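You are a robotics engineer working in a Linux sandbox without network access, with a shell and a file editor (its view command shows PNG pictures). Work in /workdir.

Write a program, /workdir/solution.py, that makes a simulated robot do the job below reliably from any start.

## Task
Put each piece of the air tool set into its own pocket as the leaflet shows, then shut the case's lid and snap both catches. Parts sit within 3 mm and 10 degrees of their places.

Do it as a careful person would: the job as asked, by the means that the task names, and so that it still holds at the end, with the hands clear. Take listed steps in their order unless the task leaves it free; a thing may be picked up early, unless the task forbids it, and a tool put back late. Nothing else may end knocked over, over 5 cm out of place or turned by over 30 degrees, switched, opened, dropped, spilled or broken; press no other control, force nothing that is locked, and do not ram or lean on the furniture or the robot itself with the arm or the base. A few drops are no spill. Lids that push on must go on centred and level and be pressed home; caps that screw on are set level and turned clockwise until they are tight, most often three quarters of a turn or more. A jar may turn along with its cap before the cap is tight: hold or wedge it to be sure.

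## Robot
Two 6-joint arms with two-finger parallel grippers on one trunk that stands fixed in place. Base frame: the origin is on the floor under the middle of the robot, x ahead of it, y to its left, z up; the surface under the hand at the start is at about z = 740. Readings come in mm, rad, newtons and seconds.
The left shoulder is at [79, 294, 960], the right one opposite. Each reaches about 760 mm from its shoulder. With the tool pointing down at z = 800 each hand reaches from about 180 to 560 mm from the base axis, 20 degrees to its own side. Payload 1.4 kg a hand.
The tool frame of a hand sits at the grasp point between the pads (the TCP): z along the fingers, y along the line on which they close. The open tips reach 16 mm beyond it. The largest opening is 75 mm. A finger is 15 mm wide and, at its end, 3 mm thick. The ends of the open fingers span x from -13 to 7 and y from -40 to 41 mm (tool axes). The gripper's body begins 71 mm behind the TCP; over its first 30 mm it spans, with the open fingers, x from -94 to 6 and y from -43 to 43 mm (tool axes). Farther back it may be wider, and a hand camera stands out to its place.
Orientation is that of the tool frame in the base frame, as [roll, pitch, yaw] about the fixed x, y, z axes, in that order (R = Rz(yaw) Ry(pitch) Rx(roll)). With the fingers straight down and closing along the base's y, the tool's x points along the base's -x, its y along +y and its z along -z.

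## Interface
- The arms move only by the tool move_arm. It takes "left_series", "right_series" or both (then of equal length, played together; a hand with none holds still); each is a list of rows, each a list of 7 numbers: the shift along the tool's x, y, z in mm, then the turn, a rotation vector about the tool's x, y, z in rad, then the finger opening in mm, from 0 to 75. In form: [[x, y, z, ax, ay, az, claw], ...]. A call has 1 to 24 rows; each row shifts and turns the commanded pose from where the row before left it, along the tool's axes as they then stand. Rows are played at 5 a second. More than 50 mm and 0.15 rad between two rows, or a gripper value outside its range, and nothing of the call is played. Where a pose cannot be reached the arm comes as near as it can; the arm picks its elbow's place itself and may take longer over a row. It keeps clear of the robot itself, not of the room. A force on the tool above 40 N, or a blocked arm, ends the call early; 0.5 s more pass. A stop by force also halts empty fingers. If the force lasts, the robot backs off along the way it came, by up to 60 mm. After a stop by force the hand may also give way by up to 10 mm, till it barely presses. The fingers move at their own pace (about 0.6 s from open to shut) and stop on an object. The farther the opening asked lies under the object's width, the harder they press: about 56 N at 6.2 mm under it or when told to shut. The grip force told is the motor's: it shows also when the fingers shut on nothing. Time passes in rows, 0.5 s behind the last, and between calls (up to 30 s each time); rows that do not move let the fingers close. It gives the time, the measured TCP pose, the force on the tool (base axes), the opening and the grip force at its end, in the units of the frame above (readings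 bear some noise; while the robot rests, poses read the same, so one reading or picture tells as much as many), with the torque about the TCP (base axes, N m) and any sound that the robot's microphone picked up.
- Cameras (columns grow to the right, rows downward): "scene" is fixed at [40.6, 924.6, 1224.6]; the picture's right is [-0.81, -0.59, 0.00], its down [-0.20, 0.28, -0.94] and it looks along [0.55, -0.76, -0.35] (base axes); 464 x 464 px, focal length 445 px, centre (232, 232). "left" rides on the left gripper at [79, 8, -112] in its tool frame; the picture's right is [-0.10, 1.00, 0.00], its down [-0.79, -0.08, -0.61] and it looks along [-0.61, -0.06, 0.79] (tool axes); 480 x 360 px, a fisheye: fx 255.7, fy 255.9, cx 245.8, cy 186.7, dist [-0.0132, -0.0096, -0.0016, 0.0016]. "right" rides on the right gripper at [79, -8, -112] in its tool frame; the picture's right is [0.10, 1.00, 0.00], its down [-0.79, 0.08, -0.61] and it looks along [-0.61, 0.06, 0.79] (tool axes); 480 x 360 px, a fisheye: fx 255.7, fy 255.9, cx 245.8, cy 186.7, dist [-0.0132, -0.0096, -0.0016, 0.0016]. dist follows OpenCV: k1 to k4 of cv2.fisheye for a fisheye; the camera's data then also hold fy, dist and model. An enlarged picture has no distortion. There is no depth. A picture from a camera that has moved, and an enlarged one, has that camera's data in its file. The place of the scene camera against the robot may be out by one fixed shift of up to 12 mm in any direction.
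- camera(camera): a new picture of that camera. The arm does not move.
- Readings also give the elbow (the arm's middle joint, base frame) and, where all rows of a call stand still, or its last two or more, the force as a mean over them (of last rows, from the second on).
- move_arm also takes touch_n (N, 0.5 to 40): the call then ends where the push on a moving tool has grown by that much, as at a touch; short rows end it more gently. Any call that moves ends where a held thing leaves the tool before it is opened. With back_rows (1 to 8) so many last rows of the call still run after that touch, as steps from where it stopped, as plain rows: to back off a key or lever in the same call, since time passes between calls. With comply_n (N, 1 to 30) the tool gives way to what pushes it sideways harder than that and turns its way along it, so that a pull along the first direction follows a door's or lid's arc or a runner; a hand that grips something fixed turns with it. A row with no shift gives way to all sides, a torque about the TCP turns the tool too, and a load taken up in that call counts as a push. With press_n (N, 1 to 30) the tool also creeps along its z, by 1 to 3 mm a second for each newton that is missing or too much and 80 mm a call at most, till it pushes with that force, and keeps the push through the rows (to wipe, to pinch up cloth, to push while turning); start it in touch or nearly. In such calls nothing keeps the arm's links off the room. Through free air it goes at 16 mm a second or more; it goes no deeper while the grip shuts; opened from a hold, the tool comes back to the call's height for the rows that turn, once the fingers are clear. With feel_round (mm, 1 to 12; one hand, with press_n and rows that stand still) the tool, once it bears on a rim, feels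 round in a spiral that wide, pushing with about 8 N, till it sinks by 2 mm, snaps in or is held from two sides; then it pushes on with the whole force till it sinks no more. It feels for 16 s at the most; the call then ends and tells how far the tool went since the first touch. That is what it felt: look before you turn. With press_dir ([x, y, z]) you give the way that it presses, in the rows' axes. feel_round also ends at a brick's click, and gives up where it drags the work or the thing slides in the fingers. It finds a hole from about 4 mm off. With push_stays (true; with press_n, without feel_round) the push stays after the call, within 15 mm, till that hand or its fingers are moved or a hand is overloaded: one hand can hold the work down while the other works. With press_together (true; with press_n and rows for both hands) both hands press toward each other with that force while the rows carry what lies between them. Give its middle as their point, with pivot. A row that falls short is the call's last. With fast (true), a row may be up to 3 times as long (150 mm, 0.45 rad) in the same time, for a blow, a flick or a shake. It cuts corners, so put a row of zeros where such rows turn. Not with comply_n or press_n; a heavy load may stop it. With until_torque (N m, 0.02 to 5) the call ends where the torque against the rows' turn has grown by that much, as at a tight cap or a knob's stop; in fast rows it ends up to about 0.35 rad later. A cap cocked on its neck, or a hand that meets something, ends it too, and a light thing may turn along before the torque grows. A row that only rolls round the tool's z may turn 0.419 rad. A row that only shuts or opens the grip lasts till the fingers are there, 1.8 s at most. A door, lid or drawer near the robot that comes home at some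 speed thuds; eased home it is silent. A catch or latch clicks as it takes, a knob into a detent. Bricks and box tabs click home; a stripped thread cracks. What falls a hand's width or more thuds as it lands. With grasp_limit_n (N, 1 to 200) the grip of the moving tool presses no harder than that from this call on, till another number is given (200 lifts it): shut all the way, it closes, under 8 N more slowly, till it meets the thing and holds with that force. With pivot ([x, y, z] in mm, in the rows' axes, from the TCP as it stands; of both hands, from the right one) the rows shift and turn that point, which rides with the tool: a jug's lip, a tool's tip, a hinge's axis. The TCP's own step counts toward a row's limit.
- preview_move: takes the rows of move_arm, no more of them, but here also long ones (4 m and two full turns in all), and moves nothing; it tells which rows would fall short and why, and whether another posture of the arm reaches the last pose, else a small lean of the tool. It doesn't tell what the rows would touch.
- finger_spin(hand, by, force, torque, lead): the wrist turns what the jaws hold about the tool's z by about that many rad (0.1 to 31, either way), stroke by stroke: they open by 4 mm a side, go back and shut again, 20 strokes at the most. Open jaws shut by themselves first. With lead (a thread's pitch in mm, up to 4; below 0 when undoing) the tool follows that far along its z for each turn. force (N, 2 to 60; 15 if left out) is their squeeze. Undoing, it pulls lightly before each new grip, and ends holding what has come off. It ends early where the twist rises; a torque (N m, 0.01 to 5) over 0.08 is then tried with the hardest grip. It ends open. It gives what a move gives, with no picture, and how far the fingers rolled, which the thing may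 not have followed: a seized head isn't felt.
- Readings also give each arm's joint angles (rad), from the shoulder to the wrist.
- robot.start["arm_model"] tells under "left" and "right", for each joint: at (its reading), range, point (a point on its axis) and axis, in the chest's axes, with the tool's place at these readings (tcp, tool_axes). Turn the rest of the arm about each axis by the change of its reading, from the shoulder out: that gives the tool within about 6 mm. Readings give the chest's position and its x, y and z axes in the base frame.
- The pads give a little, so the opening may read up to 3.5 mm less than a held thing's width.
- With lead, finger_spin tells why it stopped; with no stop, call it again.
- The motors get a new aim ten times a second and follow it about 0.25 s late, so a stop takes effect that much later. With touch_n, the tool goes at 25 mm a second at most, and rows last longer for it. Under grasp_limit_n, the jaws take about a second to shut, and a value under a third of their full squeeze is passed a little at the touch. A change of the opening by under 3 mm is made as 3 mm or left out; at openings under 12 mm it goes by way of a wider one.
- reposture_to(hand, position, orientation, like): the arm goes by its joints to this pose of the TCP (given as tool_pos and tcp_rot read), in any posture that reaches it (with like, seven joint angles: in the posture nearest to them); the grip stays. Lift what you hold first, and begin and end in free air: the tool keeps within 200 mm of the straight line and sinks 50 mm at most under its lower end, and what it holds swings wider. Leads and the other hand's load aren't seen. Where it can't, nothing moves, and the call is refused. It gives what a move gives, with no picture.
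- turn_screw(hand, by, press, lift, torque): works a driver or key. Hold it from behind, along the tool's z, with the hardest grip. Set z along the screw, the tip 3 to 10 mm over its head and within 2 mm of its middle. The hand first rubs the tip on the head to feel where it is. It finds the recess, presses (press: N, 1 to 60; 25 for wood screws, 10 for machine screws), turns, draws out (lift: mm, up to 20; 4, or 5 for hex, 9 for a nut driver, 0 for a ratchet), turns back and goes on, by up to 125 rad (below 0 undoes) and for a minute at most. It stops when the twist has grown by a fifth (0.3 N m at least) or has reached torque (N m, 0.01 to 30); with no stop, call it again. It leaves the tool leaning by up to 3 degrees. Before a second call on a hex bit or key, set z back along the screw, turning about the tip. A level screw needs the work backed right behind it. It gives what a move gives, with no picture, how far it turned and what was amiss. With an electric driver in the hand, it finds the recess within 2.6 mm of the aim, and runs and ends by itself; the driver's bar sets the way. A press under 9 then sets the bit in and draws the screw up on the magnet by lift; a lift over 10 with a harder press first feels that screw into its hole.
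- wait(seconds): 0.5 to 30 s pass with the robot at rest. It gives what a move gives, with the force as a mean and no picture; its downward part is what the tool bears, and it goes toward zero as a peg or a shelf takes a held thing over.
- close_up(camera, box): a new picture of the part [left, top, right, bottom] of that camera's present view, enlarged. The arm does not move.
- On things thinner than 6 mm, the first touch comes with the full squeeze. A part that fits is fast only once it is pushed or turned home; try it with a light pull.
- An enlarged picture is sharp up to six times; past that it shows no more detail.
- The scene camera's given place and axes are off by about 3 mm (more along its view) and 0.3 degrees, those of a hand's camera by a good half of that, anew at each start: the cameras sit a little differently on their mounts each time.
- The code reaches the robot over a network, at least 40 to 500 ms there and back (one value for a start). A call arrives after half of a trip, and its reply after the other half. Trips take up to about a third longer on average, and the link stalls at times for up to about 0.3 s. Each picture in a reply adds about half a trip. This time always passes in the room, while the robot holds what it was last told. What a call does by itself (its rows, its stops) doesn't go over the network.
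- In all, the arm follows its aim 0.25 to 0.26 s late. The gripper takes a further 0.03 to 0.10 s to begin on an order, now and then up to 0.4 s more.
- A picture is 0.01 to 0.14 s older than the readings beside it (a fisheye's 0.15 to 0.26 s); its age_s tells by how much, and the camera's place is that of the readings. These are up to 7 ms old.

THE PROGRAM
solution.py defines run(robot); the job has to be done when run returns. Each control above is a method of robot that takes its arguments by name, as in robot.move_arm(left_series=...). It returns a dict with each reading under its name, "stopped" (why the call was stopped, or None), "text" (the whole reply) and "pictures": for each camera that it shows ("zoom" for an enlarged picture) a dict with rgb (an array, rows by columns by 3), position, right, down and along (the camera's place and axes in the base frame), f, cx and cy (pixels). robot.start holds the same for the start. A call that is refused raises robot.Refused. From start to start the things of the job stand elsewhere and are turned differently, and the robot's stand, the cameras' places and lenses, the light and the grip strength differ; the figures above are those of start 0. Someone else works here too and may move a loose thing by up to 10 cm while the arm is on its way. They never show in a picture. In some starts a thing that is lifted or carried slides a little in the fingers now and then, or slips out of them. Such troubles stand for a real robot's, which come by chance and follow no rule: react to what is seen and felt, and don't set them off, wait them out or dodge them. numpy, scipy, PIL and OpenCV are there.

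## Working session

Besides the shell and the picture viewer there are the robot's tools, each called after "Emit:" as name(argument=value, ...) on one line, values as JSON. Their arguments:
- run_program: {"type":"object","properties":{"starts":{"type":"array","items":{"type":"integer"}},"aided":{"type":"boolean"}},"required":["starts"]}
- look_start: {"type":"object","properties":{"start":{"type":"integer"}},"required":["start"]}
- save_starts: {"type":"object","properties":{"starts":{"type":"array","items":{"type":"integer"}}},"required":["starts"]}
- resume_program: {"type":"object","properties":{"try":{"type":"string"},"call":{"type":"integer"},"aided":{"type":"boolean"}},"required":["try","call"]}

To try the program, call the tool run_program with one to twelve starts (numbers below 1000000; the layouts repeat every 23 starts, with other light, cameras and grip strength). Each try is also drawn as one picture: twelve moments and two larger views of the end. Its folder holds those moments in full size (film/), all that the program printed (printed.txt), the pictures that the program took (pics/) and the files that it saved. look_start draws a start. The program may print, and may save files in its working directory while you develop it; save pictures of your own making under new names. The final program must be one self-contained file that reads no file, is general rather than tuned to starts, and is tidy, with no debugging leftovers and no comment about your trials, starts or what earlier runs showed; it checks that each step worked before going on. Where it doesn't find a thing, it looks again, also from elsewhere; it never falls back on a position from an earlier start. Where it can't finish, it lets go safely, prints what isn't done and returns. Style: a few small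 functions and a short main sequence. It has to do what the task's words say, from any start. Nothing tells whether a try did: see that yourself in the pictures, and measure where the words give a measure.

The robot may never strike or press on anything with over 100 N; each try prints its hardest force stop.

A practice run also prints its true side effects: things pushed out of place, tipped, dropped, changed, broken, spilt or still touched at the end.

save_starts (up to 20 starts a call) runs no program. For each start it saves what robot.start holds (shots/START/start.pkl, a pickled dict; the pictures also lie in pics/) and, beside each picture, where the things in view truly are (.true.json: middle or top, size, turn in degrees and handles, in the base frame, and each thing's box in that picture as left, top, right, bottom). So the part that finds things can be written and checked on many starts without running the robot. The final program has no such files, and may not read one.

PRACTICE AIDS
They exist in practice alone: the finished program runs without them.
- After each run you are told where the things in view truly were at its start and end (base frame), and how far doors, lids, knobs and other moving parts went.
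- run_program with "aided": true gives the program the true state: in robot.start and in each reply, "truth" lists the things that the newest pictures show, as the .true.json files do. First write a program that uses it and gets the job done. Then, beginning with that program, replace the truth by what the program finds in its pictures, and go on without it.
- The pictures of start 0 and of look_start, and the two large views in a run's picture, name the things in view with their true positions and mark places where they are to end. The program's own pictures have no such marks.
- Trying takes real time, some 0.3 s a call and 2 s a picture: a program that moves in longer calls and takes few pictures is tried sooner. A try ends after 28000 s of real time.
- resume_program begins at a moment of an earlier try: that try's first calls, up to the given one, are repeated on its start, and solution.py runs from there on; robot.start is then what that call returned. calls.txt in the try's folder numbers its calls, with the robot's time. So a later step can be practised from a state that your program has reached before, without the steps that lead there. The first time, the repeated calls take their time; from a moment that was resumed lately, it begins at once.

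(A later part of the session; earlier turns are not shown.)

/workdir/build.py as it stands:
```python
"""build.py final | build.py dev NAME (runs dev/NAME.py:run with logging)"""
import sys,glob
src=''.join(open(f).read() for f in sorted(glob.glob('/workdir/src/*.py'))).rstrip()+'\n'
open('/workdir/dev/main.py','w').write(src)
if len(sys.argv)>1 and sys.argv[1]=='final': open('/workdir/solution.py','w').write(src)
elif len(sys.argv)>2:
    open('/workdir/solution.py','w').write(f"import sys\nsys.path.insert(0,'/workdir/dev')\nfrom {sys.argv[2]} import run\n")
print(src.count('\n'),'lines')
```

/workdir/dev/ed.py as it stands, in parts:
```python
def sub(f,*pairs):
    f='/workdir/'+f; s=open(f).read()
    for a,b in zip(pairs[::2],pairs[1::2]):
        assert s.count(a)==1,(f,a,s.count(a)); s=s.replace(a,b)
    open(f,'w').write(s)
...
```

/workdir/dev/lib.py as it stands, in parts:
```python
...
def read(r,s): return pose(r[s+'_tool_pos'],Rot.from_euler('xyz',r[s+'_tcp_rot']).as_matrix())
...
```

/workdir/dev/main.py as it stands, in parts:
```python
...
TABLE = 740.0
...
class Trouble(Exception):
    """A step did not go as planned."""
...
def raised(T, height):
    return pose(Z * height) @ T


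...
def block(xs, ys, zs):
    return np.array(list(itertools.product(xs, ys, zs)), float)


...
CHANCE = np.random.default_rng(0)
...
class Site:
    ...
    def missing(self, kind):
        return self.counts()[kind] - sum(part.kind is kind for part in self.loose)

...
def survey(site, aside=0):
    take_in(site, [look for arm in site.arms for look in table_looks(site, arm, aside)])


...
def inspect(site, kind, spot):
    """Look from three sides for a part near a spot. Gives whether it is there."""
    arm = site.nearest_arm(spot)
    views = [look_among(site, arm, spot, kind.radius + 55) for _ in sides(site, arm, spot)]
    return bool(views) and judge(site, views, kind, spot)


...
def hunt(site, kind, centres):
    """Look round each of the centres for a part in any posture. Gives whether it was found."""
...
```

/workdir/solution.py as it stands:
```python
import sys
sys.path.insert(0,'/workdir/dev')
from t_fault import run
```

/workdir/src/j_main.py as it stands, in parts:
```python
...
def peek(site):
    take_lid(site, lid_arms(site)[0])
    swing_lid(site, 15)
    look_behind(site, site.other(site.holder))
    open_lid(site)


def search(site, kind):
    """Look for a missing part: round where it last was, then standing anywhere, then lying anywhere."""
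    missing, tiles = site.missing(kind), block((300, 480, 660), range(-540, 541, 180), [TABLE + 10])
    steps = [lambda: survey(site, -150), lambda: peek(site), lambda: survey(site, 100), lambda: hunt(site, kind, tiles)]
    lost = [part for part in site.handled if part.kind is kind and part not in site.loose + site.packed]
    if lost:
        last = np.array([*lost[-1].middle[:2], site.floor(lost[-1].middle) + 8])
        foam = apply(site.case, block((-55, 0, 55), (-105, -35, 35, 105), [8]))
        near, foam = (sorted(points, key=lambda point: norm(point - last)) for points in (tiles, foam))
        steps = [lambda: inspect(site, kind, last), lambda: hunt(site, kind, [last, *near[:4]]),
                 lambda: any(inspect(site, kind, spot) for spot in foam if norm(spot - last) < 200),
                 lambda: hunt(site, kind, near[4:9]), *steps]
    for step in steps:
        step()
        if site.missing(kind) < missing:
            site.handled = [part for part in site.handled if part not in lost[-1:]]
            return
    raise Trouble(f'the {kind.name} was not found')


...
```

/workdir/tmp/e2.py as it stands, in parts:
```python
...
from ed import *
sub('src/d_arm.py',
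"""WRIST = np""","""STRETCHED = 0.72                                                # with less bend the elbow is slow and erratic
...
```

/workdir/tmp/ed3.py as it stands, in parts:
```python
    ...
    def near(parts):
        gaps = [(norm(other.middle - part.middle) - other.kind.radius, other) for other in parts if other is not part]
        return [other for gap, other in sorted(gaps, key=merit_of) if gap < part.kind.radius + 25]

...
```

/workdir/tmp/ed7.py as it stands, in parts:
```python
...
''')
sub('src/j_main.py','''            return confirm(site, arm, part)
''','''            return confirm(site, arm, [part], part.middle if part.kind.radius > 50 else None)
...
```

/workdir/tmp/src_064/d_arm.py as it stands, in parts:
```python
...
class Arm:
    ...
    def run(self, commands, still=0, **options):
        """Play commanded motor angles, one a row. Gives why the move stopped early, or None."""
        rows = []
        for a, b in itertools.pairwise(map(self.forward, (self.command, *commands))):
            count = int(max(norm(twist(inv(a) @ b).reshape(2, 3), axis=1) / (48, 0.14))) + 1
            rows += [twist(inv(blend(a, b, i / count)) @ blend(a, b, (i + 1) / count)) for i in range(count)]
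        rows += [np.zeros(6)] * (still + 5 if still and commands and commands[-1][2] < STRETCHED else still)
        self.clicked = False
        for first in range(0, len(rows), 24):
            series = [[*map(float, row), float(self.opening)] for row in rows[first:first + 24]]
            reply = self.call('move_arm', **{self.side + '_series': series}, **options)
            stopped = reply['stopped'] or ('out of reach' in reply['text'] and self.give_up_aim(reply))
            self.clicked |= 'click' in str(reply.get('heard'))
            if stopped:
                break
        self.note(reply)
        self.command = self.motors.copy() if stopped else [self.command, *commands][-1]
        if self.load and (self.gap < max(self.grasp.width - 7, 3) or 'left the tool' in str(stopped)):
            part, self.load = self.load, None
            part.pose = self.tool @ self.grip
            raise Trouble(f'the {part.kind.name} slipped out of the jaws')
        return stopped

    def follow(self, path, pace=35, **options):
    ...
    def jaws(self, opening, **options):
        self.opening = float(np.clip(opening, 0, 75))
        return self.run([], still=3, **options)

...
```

```bash
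cd /workdir; cat > tmp/ed10.py <<'E'
from ed import *
sub('src/d_arm.py','''            part, self.load = self.load, None
            part.pose = self.tool @ self.grip
            raise Trouble(f'the {part.kind.name} slipped out of the jaws')
        return stopped
''','''            raise Trouble(self.feel_slip())
        return stopped

    def feel_slip(self):
        """Shut the jaws to feel whether the load is gone or caught again where it is narrower. Gives what happened."""
        part, self.load = self.load, None
        part.pose = self.tool @ self.grip
        self.jaws(0)
        if self.gap < 3:
            return f'the {part.kind.name} slipped out of the jaws'
        self.load, self.grasp = part, replace(self.grasp, width=self.gap)
        self.grip = inv(self.tool) @ raised(part.pose, -10)
        return f'the {part.kind.name} slid down in the jaws'
''')
sub('src/j_main.py','''    missing, tiles = site.missing(kind), block((300, 480, 660), range(-540, 541, 180), [TABLE + 10])
    steps = [lambda: survey(site, -150), lambda: peek(site), lambda: survey(site, 100), lambda: hunt(site, kind, tiles)]
''','''    missing, tiles = site.missing(kind), block((300, 480, 660), range(-540, 541, 180), [TABLE + 10])
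    steps = [lambda: survey(site, -150), lambda: peek(site), lambda: survey(site, 100), lambda: hunt(site, kind, tiles)]
''','''        steps = [lambda: inspect(site, kind, last), lambda: hunt(site, kind, [last, *near[:4]]),
                 lambda: any(''','''        moved = [lambda: survey(site, CHANCE.uniform(-150, 100))] if lost[-1].stands else []
        steps = [lambda: inspect(site, kind, last), *moved, lambda: hunt(site, kind, [last, *near[:4]]),
                 lambda: any(''')
E
./py tmp/ed10.py; python3 build.py dev t_full; cat dev/t_slip.py; cat dev/t_res.py; cat dev/t_full.py; sed -n 425,440p runs/066_start131/calls.txt | cut -c1-150
```

```text
2200 lines
"""whole job, with the jaws opened in mid-path now and then"""
from hook import *
from main import *
import main
_travel=main.travel; S={'n':0}
def travel(site,arm,T,park_other=True):
    if 'rng' not in S and site.home is not None: S['rng']=np.random.default_rng(int(abs(site.case[:2,3]).sum()*100))
    if arm.load and S['n']<5 and arm.load.kind.name not in S and not site.holder and S['rng'].uniform()<(0.25 if 'conn' in arm.load.kind.name else 0.55):
        S['n']+=1; S[arm.load.kind.name]=1; rng=S['rng']
        park(site,site.other(arm)); path=[arm.q]+route(site,arm,arm.inverse(T),25)
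        fine=np.vstack([np.linspace(a,b,max(2,int(stride(a,b)/12)),endpoint=False) for a,b in zip(path,path[1:])]+path[-1:])
        k=int(len(fine)*rng.uniform(.2,1)); arm.follow(list(fine[1:k+1])); part,arm.load=arm.load,None
        arm.opening=min(arm.gap+14,75); arm.follow(list(fine[k:k+6])); part.pose=arm.tool@arm.grip
        say('FORCED DROP',part.kind.name,part.middle)
        raise Trouble(f'the {part.kind.name} was let go')
    return _travel(site,arm,T,park_other)
main.travel=travel
run=wrap(main.run)
"""go on from a checkpoint: tmp/res.txt holds 'run call kinds...'"""
from hook import *
from main import *
import main
def go(robot):
    run_,ck,*names=open('/workdir/tmp/res.txt').read().split()
    site=restore(robot,run_,ck)
    for name in names:
        kind=next(k for k in KINDS if name in k.name)
        say('DONE',name,main.insist(site,main.pack,kind),show=True)
run=wrap(go)
from hook import *
run=wrap(main.run)
425 900.8 s move_arm
426 902.2 s move_arm
427 902.4 s close_up
428 906.8 s move_arm
429 906.9 s close_up
430 908.9 s move_arm
431 909.0 s close_up
432 914.1 s move_arm
433 915.8 s move_arm
434 918.1 s move_arm
435 920.6 s move_arm
436 923.5 s move_arm
437 923.6 s close_up
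438 926.5 s move_arm
439 926.6 s close_up
440 931.3 s move_arm
```

```bash
cd /workdir; ls runs/066_start131/ck_* | tr '\n' ' '; ls runs/067_start116/ck_* | tr '\n' ' '; echo "066_start131 427 reducer" > tmp/res.txt; python3 build.py dev t_res
```

```text
runs/066_start131/ck_137.pkl runs/066_start131/ck_173.pkl runs/066_start131/ck_177.pkl runs/066_start131/ck_191.pkl runs/066_start131/ck_208.pkl runs/066_start131/ck_223.pkl runs/066_start131/ck_240.pkl runs/066_start131/ck_266.pkl runs/066_start131/ck_272.pkl runs/066_start131/ck_292.pkl runs/066_start131/ck_314.pkl runs/066_start131/ck_342.pkl runs/066_start131/ck_365.pkl runs/066_start131/ck_393.pkl runs/066_start131/ck_409.pkl runs/066_start131/ck_427.pkl runs/066_start131/ck_434.pkl runs/066_start131/ck_439.pkl runs/066_start131/ck_676.pkl runs/066_start131/ck_678.pkl runs/066_start131/ck_685.pkl runs/066_start131/ck_695.pkl runs/066_start131/ck_700.pkl runs/066_start131/ck_706.pkl runs/066_start131/ck_71.pkl runs/066_start131/ck_721.pkl runs/066_start131/ck_736.pkl runs/066_start131/ck_756.pkl runs/066_start131/ck_779.pkl runs/066_start131/ck_797.pkl runs/066_start131/ck_816.pkl runs/066_start131/ck_867.pkl runs/066_start131/ck_874.pkl runs/066_start131/ck_88.pkl runs/066_start131/ck_889.pkl runs/066_start131/ck_906.pkl runs/066_start131/ck_915.pkl runs/067_start116/ck_112.pkl runs/067_start116/ck_126.pkl runs/067_start116/ck_142.pkl runs/067_start116/ck_165.pkl runs/067_start116/ck_171.pkl runs/067_start116/ck_191.pkl runs/067_start116/ck_206.pkl runs/067_start116/ck_230.pkl runs/067_start116/ck_257.pkl runs/067_start116/ck_279.pkl runs/067_start116/ck_319.pkl runs/067_start116/ck_335.pkl runs/067_start116/ck_382.pkl runs/067_start116/ck_445.pkl runs/067_start116/ck_449.pkl runs/067_start116/ck_471.pkl runs/067_start116/ck_487.pkl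 runs/067_start116/ck_490.pkl runs/067_start116/ck_510.pkl runs/067_start116/ck_523.pkl runs/067_start116/ck_531.pkl runs/067_start116/ck_536.pkl runs/067_start116/ck_69.pkl runs/067_start116/ck_741.pkl runs/067_start116/ck_757.pkl runs/067_start116/ck_775.pkl runs/067_start116/ck_794.pkl runs/067_start116/ck_841.pkl runs/067_start116/ck_859.pkl runs/067_start116/ck_875.pkl runs/067_start116/ck_882.pkl runs/067_start116/ck_96.pkl 2200 lines
```

Emit:
resume_program(try="066_start131", call=427, aided=true)

```text
start 131: the program ran to its end; ended at 995 s after 53 calls; force stops 0; side effects: none; picture: runs/068_start131/film.png
truly, at the start (base frame, mm): blow gun middle [447.0, 197.0, 751.0], turned -3.0 degrees; dial gauge middle [460.0, -558.0, 752.0], turned 124.0 degrees; thread tape roll middle [312.0, -264.0, 749.0], turned -40.0 degrees; tire chuck middle [310.0, 255.0, 749.0], turned -83.0 degrees; quick coupler middle [368.0, -403.0, 762.0], turned 86.0 degrees; hex reducer middle [405.0, -248.0, 755.0], turned -69.0 degrees; quick coupler middle [254.0, -507.0, 762.0], turned 24.0 degrees; hex reducer middle [471.0, -296.0, 755.0], turned 158.0 degrees; steel nipple middle [260.0, -189.0, 760.0], turned 35.0 degrees; steel nipple middle [243.0, -343.0, 760.0], turned 51.0 degrees; steel nipple middle [460.0, -468.0, 760.0], turned -52.0 degrees; tee connector middle [634.0, 265.0, 748.0], turned 165.0 degrees; elbow connector middle [550.0, -98.0, 748.0], turned -101.0 degrees; straight connector middle [262.0, 161.0, 748.0], turned 177.0 degrees; left case catch middle [296.0, 35.0, 757.0], turned to 60.0 degrees (shut 0.0, open 60.0); right case catch middle [296.0, -135.0, 757.0], turned to 60.0 degrees (shut 0.0, open 60.0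)
truly, at the end (base frame, mm): blow gun middle [433.0, 13.0, 766.0], turned -90.0 degrees; dial gauge middle [438.0, -88.0, 766.0], turned -92.0 degrees; thread tape roll middle [450.0, -151.0, 767.0], turned 60.0 degrees; tire chuck middle [342.0, 23.0, 768.0], turned -90.0 degrees; quick coupler middle [368.0, -403.0, 762.0], turned 86.0 degrees; hex reducer middle [344.0, -122.0, 772.0], turned -90.0 degrees; quick coupler middle [254.0, -507.0, 762.0], turned 24.0 degrees; hex reducer middle [391.0, -121.0, 772.0], turned 150.0 degrees; steel nipple middle [340.0, -84.0, 774.0], turned 30.0 degrees; steel nipple middle [360.0, -53.0, 774.0], turned -150.0 degrees; steel nipple middle [378.0, -84.0, 774.0], turned 32.0 degrees; tee connector middle [422.0, -9.0, 767.0], turned -90.0 degrees; elbow connector middle [380.0, -14.0, 767.0], turned -90.0 degrees; straight connector middle [374.0, 45.0, 770.0], turned 91.0 degrees; right case catch middle [295.0, -135.0, 757.0], turned to 60.0 degrees (shut 0.0, open 60.0); air tool case middle [400.0, -50.0, 752.0], turned -90.0 degrees
truly, parts that move: left case catch turns from 0 (shut) to 60 (open) degrees: 60 at the start, 60 to 60 on the way, 60 at the end; right case catch turns from 0 (shut) to 60 (open) degrees: 60 at the start, 60 to 60 on the way, 60 at the end; clear case lid turns from 0 (shut) to 108 (open) degrees: 108 at the start, 15.4 to 108 on the way, 108 at the end
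>> Setback: the hex reducer slid down in the jaws.
DONE reducer True
real 44.82 cpu 6.95 calls 480 pics 17
```

```bash
cd /workdir; X="reply: None" W=200 ./n 068_start131 | head -30; grep -a "straight\|PLAN\|FAULT" runs/066_start131/notes.txt | cut -c1-200
```

```text
[429] again pic 1 hex reducer (array([0.1, 1. , 0. ]), 0)
[429] PICK hex reducer right [ 405.1 -245.5 755. ] z0 0.00 yaw 21 pitch -15 tilt 0 w 20.60 t 906.00
[434] reply: stopped in row 7 (right hand): the held thing left the tool; the commanded pose is now the measured one ['stopped in row 7 (right hand): the held thing left the tool; the commanded pose i
[435] >> Setback: the hex reducer slid down in the jaws.
[440] RELOCATE pic 4 right met 0.89 [404.8 -46.9] -0.21 lid 108.00 [108.0]
[440] SET DOWN [ 370. -305.] 0.00 tilt 0
[442] load pic 5 met 0.99 n 5 gap 11.80 grip [ 6.8 -0.2 13.8 -0.3 -0.3 -1.6]
[447] again pic 6 hex reducer (array([-1.4, -0.1, 0. ]), -1)
[447] PICK hex reducer right [ 470.7 -294.2 755. ] z0 -0.00 yaw 7 pitch -15 tilt 0 w 20.60 t 939.30
[453] load pic 8 met 1.00 n 1 gap 19.90 grip [ 0.2 -0. 2.1 0. 0.3 0.3]
[453] INSERT yaw 0 pitch -15 q [0.5, 0.54, 1.96, 0.4, 1.7, 0.48] z -7.00
[455] load pic 9 met 0.95 n 2 gap 19.90 grip [ 0.2 -0. 2.1 0. 0.3 0.3]
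[455] case met 0.88 miss [ 0.8 -0.7 21.1 0.2 -0. -0.2] z 14.05 znom 15.58 mid [-10.9 -72.6 29.1] TRUE [ -9. -73. 30.] yaw 240 tilt 0 case [400.0
[457] case met 0.82 miss [ 0.5 0.7 0.2 -0. -0.2 0. ] z -6.79 znom -5.27 mid [-11.2 -71.2 8.2] TRUE [ -9. -71. 9.] yaw 240 tilt 0 case [400.0
[461] SEATED pic 11 hex reducer views 1 base 0 met 0.99 rise 0.00 d 0.72 mid [-11.7 -71.8 8. ] TRUE [ -9. -71. 8.] yaw 240 tilt 0 cas
[463] again pic 12 hex reducer (array([ 1.9, -0.1, 0. ]), 0)
[463] PICK hex reducer right [ 371.9 -305.1 755. ] z0 0.00 yaw 0 pitch 0 tilt 0 w 20.60 t 966.50
[469] load pic 14 met 0.94 n 1 gap 19.90 grip [-3.1 -0. -0.9 0. -0.2 0.3]
[469] INSERT yaw 0 pitch 0 q [0.5, 0.6, 1.88, 0.66, 1.57, 0.49] z -5.24
[471] load pic 15 met 0.98 n 2 gap 19.90 grip [-3.1 -0. -0.9 0. -0.2 0.3]
[471] case met 0.86 miss [ 0.1 -1.4 21. 0.2 0. -0.2] z 15.78 znom 16.81 mid [-58.4 -73.3 30.8] TRUE [-56. -73. 31.] yaw 0 tilt 0 case [400.0, 
[473] case met 0.80 miss [ 0.7 0.1 -1.3 0.1 -0.3 -0.1] z -6.54 znom -5.51 mid [-57.9 -71.8 8.5] TRUE [-55. -72. 9.] yaw 0 tilt 0 case [400.0, 
[480] SEATED pic 17 hex reducer views 1 base 0 met 1.00 rise 0.00 d 0.92 mid [-58.5 -71.8 8. ] TRUE [-56. -72. 8.] yaw 0 tilt 0 case 
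[480] DONE reducer True
[480] real 44.82 cpu 6.95 calls 480 pics 17
[0] PLAN {'rim': 'straight connector', 'way': -1}
[74]   again pic 42 straight connector (array([ 1. , -3.6,  0. ]), 0)
[74] PICK straight connector left [263.7 163.9 748.2] z0 -0.05 yaw -3 pitch 0 tilt 0 w 16.40 t 158.20
[84] FAULT propped straight connector [0.5 0.5 4.7]
[88]   SEATED pic 47 straight connector views 1 base 0 met 0.73 rise 0.00 d 2.99 mid [-29.7  98.2   3.1] TRUE [-27.  95.   6.] yaw 181 tilt 14 ca
[835]   NOT SEATED pic 360 straight connector views 3 base 238 met 0.82 rise 4.43 d 4.02 mid [-29.7  98.2   3.1] TRUE [-26.  96.   6.] yaw 181 tilt 14 ca
[874]   NOT SEATED pic 390 straight connector views 3 base 236 met 0.79 rise 3.93 d 3.80 mid [-29.6  98.2   3.1] TRUE [-26.  96.   6.] yaw 181 tilt 14 ca
[874] JUDGE pic 390 straight connector [375.8  51.5 772. ] True [(1.31, 5), (1.31, 5), (1.31, 5)] loose [(array([375. ,  48.7, 770.5]), 5)] TRUE [374.0, 46.0, 770.0] 14
[875] PICK straight connector left [375.   48.7 770.5] z0 22.28 yaw -89 pitch 0 tilt 5 w 16.40 t 2243.20
[889]   SEATED pic 395 straight connector views 1 base 0 met 0.90 rise 0.00 d 1.17 mid [-29.6  98.2   3.1] TRUE [-26.  97.   3.] yaw 179 tilt 0 cas
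```

```bash
cd /workdir; echo "067_start116 487 reducer coupler" > tmp/res.txt; python3 build.py dev t_res
```

```text
2200 lines
```

Emit:
resume_program(try="067_start116", call=487, aided=true)

```text
start 116: the program ran to its end; ended at 1337 s after 94 calls; force stops 0; side effects: none; picture: runs/069_start116/film.png
truly, at the start (base frame, mm): blow gun middle [652.0, 335.0, 751.0], turned 128.0 degrees; dial gauge middle [663.0, -10.0, 752.0], turned -78.0 degrees; thread tape roll middle [521.0, -217.0, 749.0], turned -163.0 degrees; tire chuck middle [369.0, 268.0, 749.0], turned -107.0 degrees; quick coupler middle [625.0, -122.0, 762.0], turned 101.0 degrees; hex reducer middle [561.0, -404.0, 755.0], turned -12.0 degrees; quick coupler middle [622.0, -395.0, 762.0], turned -26.0 degrees; hex reducer middle [346.0, -238.0, 755.0], turned 37.0 degrees; steel nipple middle [605.0, -195.0, 760.0], turned -5.0 degrees; steel nipple middle [354.0, 47.0, 760.0], turned 75.0 degrees; steel nipple middle [373.0, -100.0, 760.0], turned -105.0 degrees; tee connector middle [652.0, 494.0, 748.0], turned -143.0 degrees; elbow connector middle [446.0, 402.0, 748.0], turned -1.0 degrees; straight connector middle [492.0, 334.0, 748.0], turned -88.0 degrees; left case catch middle [396.0, 135.0, 757.0], turned to 60.0 degrees (shut 0.0, open 60.0); air tool case middle [502.0, 50.0, 752.0], turned -90.0 degrees
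truly, at the end (base frame, mm): blow gun middle [527.0, 117.0, 766.0], turned -89.0 degrees; dial gauge middle [534.0, 15.0, 766.0], turned -90.0 degrees; thread tape roll middle [545.0, -48.0, 767.0], turned -139.0 degrees; tire chuck middle [438.0, 126.0, 768.0], turned -89.0 degrees; quick coupler middle [488.0, -58.0, 770.0], turned 102.0 degrees; hex reducer middle [440.0, -20.0, 772.0], turned 31.0 degrees; quick coupler middle [441.0, -59.0, 770.0], turned 17.0 degrees; hex reducer middle [487.0, -19.0, 772.0], turned 91.0 degrees; steel nipple middle [454.0, 50.0, 774.0], turned 31.0 degrees; steel nipple middle [435.0, 19.0, 774.0], turned 33.0 degrees; steel nipple middle [473.0, 20.0, 774.0], turned -88.0 degrees; tee connector middle [516.0, 94.0, 767.0], turned -89.0 degrees; elbow connector middle [472.0, 90.0, 767.0], turned -89.0 degrees; straight connector middle [467.0, 152.0, 768.0], turned -89.0 degrees; right case catch middle [391.0, -33.0, 757.0], turned to 60.0 degrees (shut 0.0, open 60.0); air tool case middle [495.0, 53.0, 752.0], turned -89.0 degrees
truly, parts that move: left case catch turns from 0 (shut) to 60 (open) degrees: 60 at the start, 60 to 60 on the way, 60 at the end; right case catch turns from 0 (shut) to 60 (open) degrees: 60 at the start, 60 to 60 on the way, 60 at the end; clear case lid turns from 0 (shut) to 108 (open) degrees: 108 at the start, 6.4 to 108 on the way, 108 at the end
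DONE reducer True
DONE coupler True
real 142.56 cpu 19.24 calls 581 pics 45
```

```bash
cd /workdir; X="reply: None" W=170 ./n 069_start116 | grep -av "load pic\|case met" | head -30; cat src/i_lid.py
```

```text
[490] again pic 2 hex reducer False
[496] JUDGE pic 5 hex reducer [ 618.4 -132.3 748. ] False [(0.98, 9), (0.97, 9), (0.97, 9)] loose [] TRUE [487.0, -19.0, 772.0] 0
[522] SURVEY pic 23 (90.4162629080028,) {} missing []
[524] again pic 24 hex reducer (array([3.6, 1.5, 0. ]), 0)
[524] PICK hex reducer right [ 561.9 -409.9 755. ] z0 -0.00 yaw 19 pitch -15 tilt 0 w 20.60 t 1215.20
[531] INSERT yaw 60 pitch -16 q [0.61, 0.93, 1.26, 0.7, 1.46, -0.42] z -6.67
[539] SEATED pic 29 hex reducer views 1 base 0 met 0.99 rise -0.00 d 0.85 mid [-58.5 -71.8 8. ] TRUE [-55. -73. 8.] yaw 120 tilt 0 cas
[539] DONE reducer True
[541] again pic 30 quick coupler (array([4.4, 2.1, 0. ]), 0)
[541] PICK quick coupler right [ 627.2 -126.6 762. ] z0 0.00 yaw 20 pitch -44 tilt 0 w 25.40 t 1252.90
[549] INSERT yaw 21 pitch -46 q [0.54, 0.68, 1.97, -0.3, 1.7, 0.12] z -14.28
[563] SEATED pic 38 quick coupler views 1 base 0 met 0.97 rise -0.00 d 0.64 mid [ -11.7 -111.9 6.5] TRUE [ -7. -111. 6.] yaw 192 tilt 0 
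[565] again pic 39 quick coupler (array([-1. , -0.2, 0. ]), 0)
[565] PICK quick coupler right [ 623.1 -400.7 762. ] z0 0.00 yaw -10 pitch -28 tilt 0 w 25.40 t 1304.00
[571] INSERT yaw 31 pitch -27 q [0.55, 0.67, 1.76, 0.23, 1.57, 0.01] z -15.50
[581] SEATED pic 45 quick coupler views 1 base 0 met 0.75 rise -0.00 d 0.70 mid [ -58.5 -111.9 6.5] TRUE [ -54. -112. 6.] yaw 107 tilt 0 
[581] DONE coupler True
[581] real 142.56 cpu 19.24 calls 581 pics 45

# ---------------------------------------------------------------- the lid and its catches

TAB_PINCH = 12      # newtons, light enough for the tab to pivot
AJAR = 8            # degrees


def lid_strain(site, arm):
    """How awkward it is for an arm to swing the lid by its tab; infinite where it cannot."""
    room = min(arm.room(arm.inverse(site.tab_pose(angle))) for angle in np.linspace(0, LID_OPEN, 10))
    return 1 / room if room > 0.02 else np.inf


def lid_arms(site):
    return sorted(site.arms, key=lambda arm: lid_strain(site, arm))


def sight_tab(site, arm):
    """How far the tab shows from where the arm expects it."""
    lid = site.case @ lid_frame(site.lid)
    view = arm.look(apply(lid, TAB), 45)
    seen, met = max((fit(view, TAB_AND_RIM, lid @ pose(shift), (2, 2, 1, 0.5, 0.5, 1.5), (4, *SPANS))
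                     for shift in block((-5, 0, 5), (-4, 4), (-2, 3))), key=lambda entry: entry[1])
    return np.clip(apply(seen, TAB) - apply(lid, TAB), -8, 8) * (met > 0.75)


def take_lid(site, arm):
    arm.opening, site.tab_miss = 75, 0
    relocate_case(site, arm)
    T, over_rim = site.tab_pose(site.lid), X * (-4 if site.lid else 0)
    travel(site, arm, T @ pose(over_rim - Z * 35))
    for deeper in (0, 5):
        site.tab_miss = sight_tab(site, arm)
        aim = pose(site.tab_miss) @ T @ pose(Z * deeper)
        arm.follow([arm.inverse(aim @ pose(over_rim - Z * back)) for back in (24, 12, 0)], 6, still=1)
        for _ in range(3):
            if distance(arm.tool, aim) > 2.5:
                arm.nudge(0.8 * (aim - arm.tool)[:3, 3])
        arm.jaws(0, grasp_limit_n=TAB_PINCH)
        if abs(arm.gap - TAB_WIDTH) < 4:
            site.holder = arm
            return
        arm.jaws(75)
        arm.line(T @ pose(over_rim - Z * 35), 8, still=1)
    raise Trouble('the jaws missed the tab of the lid')


def check_tab(arm):
    if arm.gap < TAB_WIDTH - 6:
        raise Trouble('the tab of the lid slipped out of the jaws')


def swing_lid(site, angle):
    """Swing the held lid to an angle; the last of its way down is slow."""
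    if angle < AJAR < site.lid:
        swing_lid(site, AJAR)
    arm, angles = site.holder, np.linspace(site.lid, angle, 15)
    park(site, site.other(arm))
    stopped = arm.follow([arm.inverse(site.tab_pose(a)) for a in angles[1:]], 1.5 if angle < AJAR else 12, still=1)
    reached = min(angles, key=lambda a: distance(site.tab_pose(a), arm.tool))
    short = stopped and abs(reached - angle) > 5
    site.lid = max(reached if short else angle, 0)
    check(short and stopped)
    check_tab(arm)


def in_the_way(site, way):
    """The loose parts that the case would meet in being drawn that far."""
    passed = [blend(site.case, site.supposing(way).case, step / 8) for step in range(1, 9) if way != site.drawn]
    return [part for part in site.loose
            if any(TRAY.apart(apply(inv(case) @ part.pose, part.kind.skin)) < 3 for case in passed)]


def can_draw(site, arm, way):
    """Whether an arm can still work the lid with the case drawn that far, and nothing lies in the way."""
    trial = site.supposing(way)
    return way == site.drawn or (
        trial.case[0, 3] > 400 and lid_strain(trial, arm) < np.inf and not in_the_way(site, way))


def haul(arm, goal):
    """Drag what the jaws hold toward a pose, with the jaws kept level and as far as the arm can go; then ease off."""
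    for _ in range(20):
        lag, twisted = apply(goal, PINCH) - apply(arm.tool, PINCH), twist(inv(arm.tool) @ goal)[3:] * (1, 0, 1)
        if norm(lag[:2]) < 6 or arm.nudge(np.clip(0.7 * lag, -10, 10), 0.7 * twisted):
            break
    arm.run(list(np.linspace(arm.command, arm.motors, 12)), still=1)


def draw_case(site, way):
    """Slide the case by the tab of its lid till it is drawn that far; 0 puts it back in its place."""
    arm, trial = site.holder, replace(site.supposing(way), steep=True)
    if way == site.drawn or not can_draw(site, arm, way):
        return
    swing_lid(site, AJAR)       # the soft arm dips as it pushes, and must not bear down on the case
    arm.jaws(0, grasp_limit_n=40)
    site.drawn, site.steep, goal = max(way, site.drawn), True, trial.tab_pose(AJAR)
    if way:
        arm.line(goal, 4, still=2)
    haul(arm, goal)
    check_tab(arm)
    site.drawn = way
    site.move_case(pose((apply(arm.tool, PINCH) - apply(goal, PINCH)) * (1, 1, 0)) @ trial.case)
    check(arm.line(site.tab_pose(AJAR), 6, grasp_limit_n=TAB_PINCH))


def leave_lid(site):
    arm, site.holder, site.steep = site.holder, None, bool(site.drawn)
    arm.jaws(75)
    if site.lid > 45:       # the fingers must not catch on the rim
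        arm.follow([arm.inverse(arm.tool @ pose(shift)) for shift in ((-9, 0, 0), (-14, 0, -35))], 6)
    else:
        arm.line(pose((-10, 0, 45)) @ arm.tool, 8)


def open_lid(site):
    arm = site.holder
    draw_case(site, 0)
    swing_lid(site, LID_OPEN)
    leave_lid(site)
    relocate_case(site, arm)
    if site.lid < LID_OPEN:
        raise Trouble('the lid did not stay open')


def shut_lid(site):
    if site.lid:
        take_lid(site, lid_arms(site)[0])
        draw_case(site, 0)
        swing_lid(site, -2.5)
        leave_lid(site)


def snap(site, arm, catch):
    """Push a catch's lever up and home with the flat of the shut fingers."""
    shut_lid(site)
    relocate_case(site, arm)
    if site.lid:
        raise Trouble('the lid is not shut')
    fingers = turned(Y, -np.interp(site.case[0, 3], (410, 460), (28, 38))) @ hand((0, 0, 0), -90 * arm.sign)
    at = lambda x, z: site.case @ catch @ pose((x, 0, z)) @ fingers @ pose((1, 0, -16))
    arm.jaws(0)
    travel(site, arm, at(-45, 40))
    arm.lower(at(-45, 7))
    arm.follow([arm.inverse(at(x, z)) for x, z in ((-28, 8), (-17, 14), (-4, 21))], 4, still=2)
    for _ in range(4):
        if not arm.clicked:
            arm.nudge(4 * site.case[:3, 0])
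    snapped = arm.clicked
    arm.line(at(-30, 55), 8)
    arm.opening = 75
    if not snapped:
        raise Trouble('a catch did not click')
```

```bash
cd /workdir; python3 build.py final; python3 -c "import ast;ast.parse(open('solution.py').read())"; awk 'length>120' solution.py | wc -l; python3 -m pyflakes solution.py 2>&1 | head; grep -n "open(\|pickle\|truth\|imwrite\|import " solution.py; cp solution.py tmp/final_070.py; rm -rf tmp/src_070; cp -r src tmp/src_070
```

```text
2200 lines
0
python3.13: No module named pyflakes
5:import contextlib
6:import itertools
7:import math
8:from dataclasses import dataclass, field, replace
10:import cv2
11:import numpy as np
12:from numpy.linalg import inv, norm
13:from scipy import fft
14:from scipy.ndimage import map_coordinates
15:from scipy.optimize import least_squares
16:from scipy.spatial import ConvexHull
17:from scipy.spatial.transform import Rotation
```

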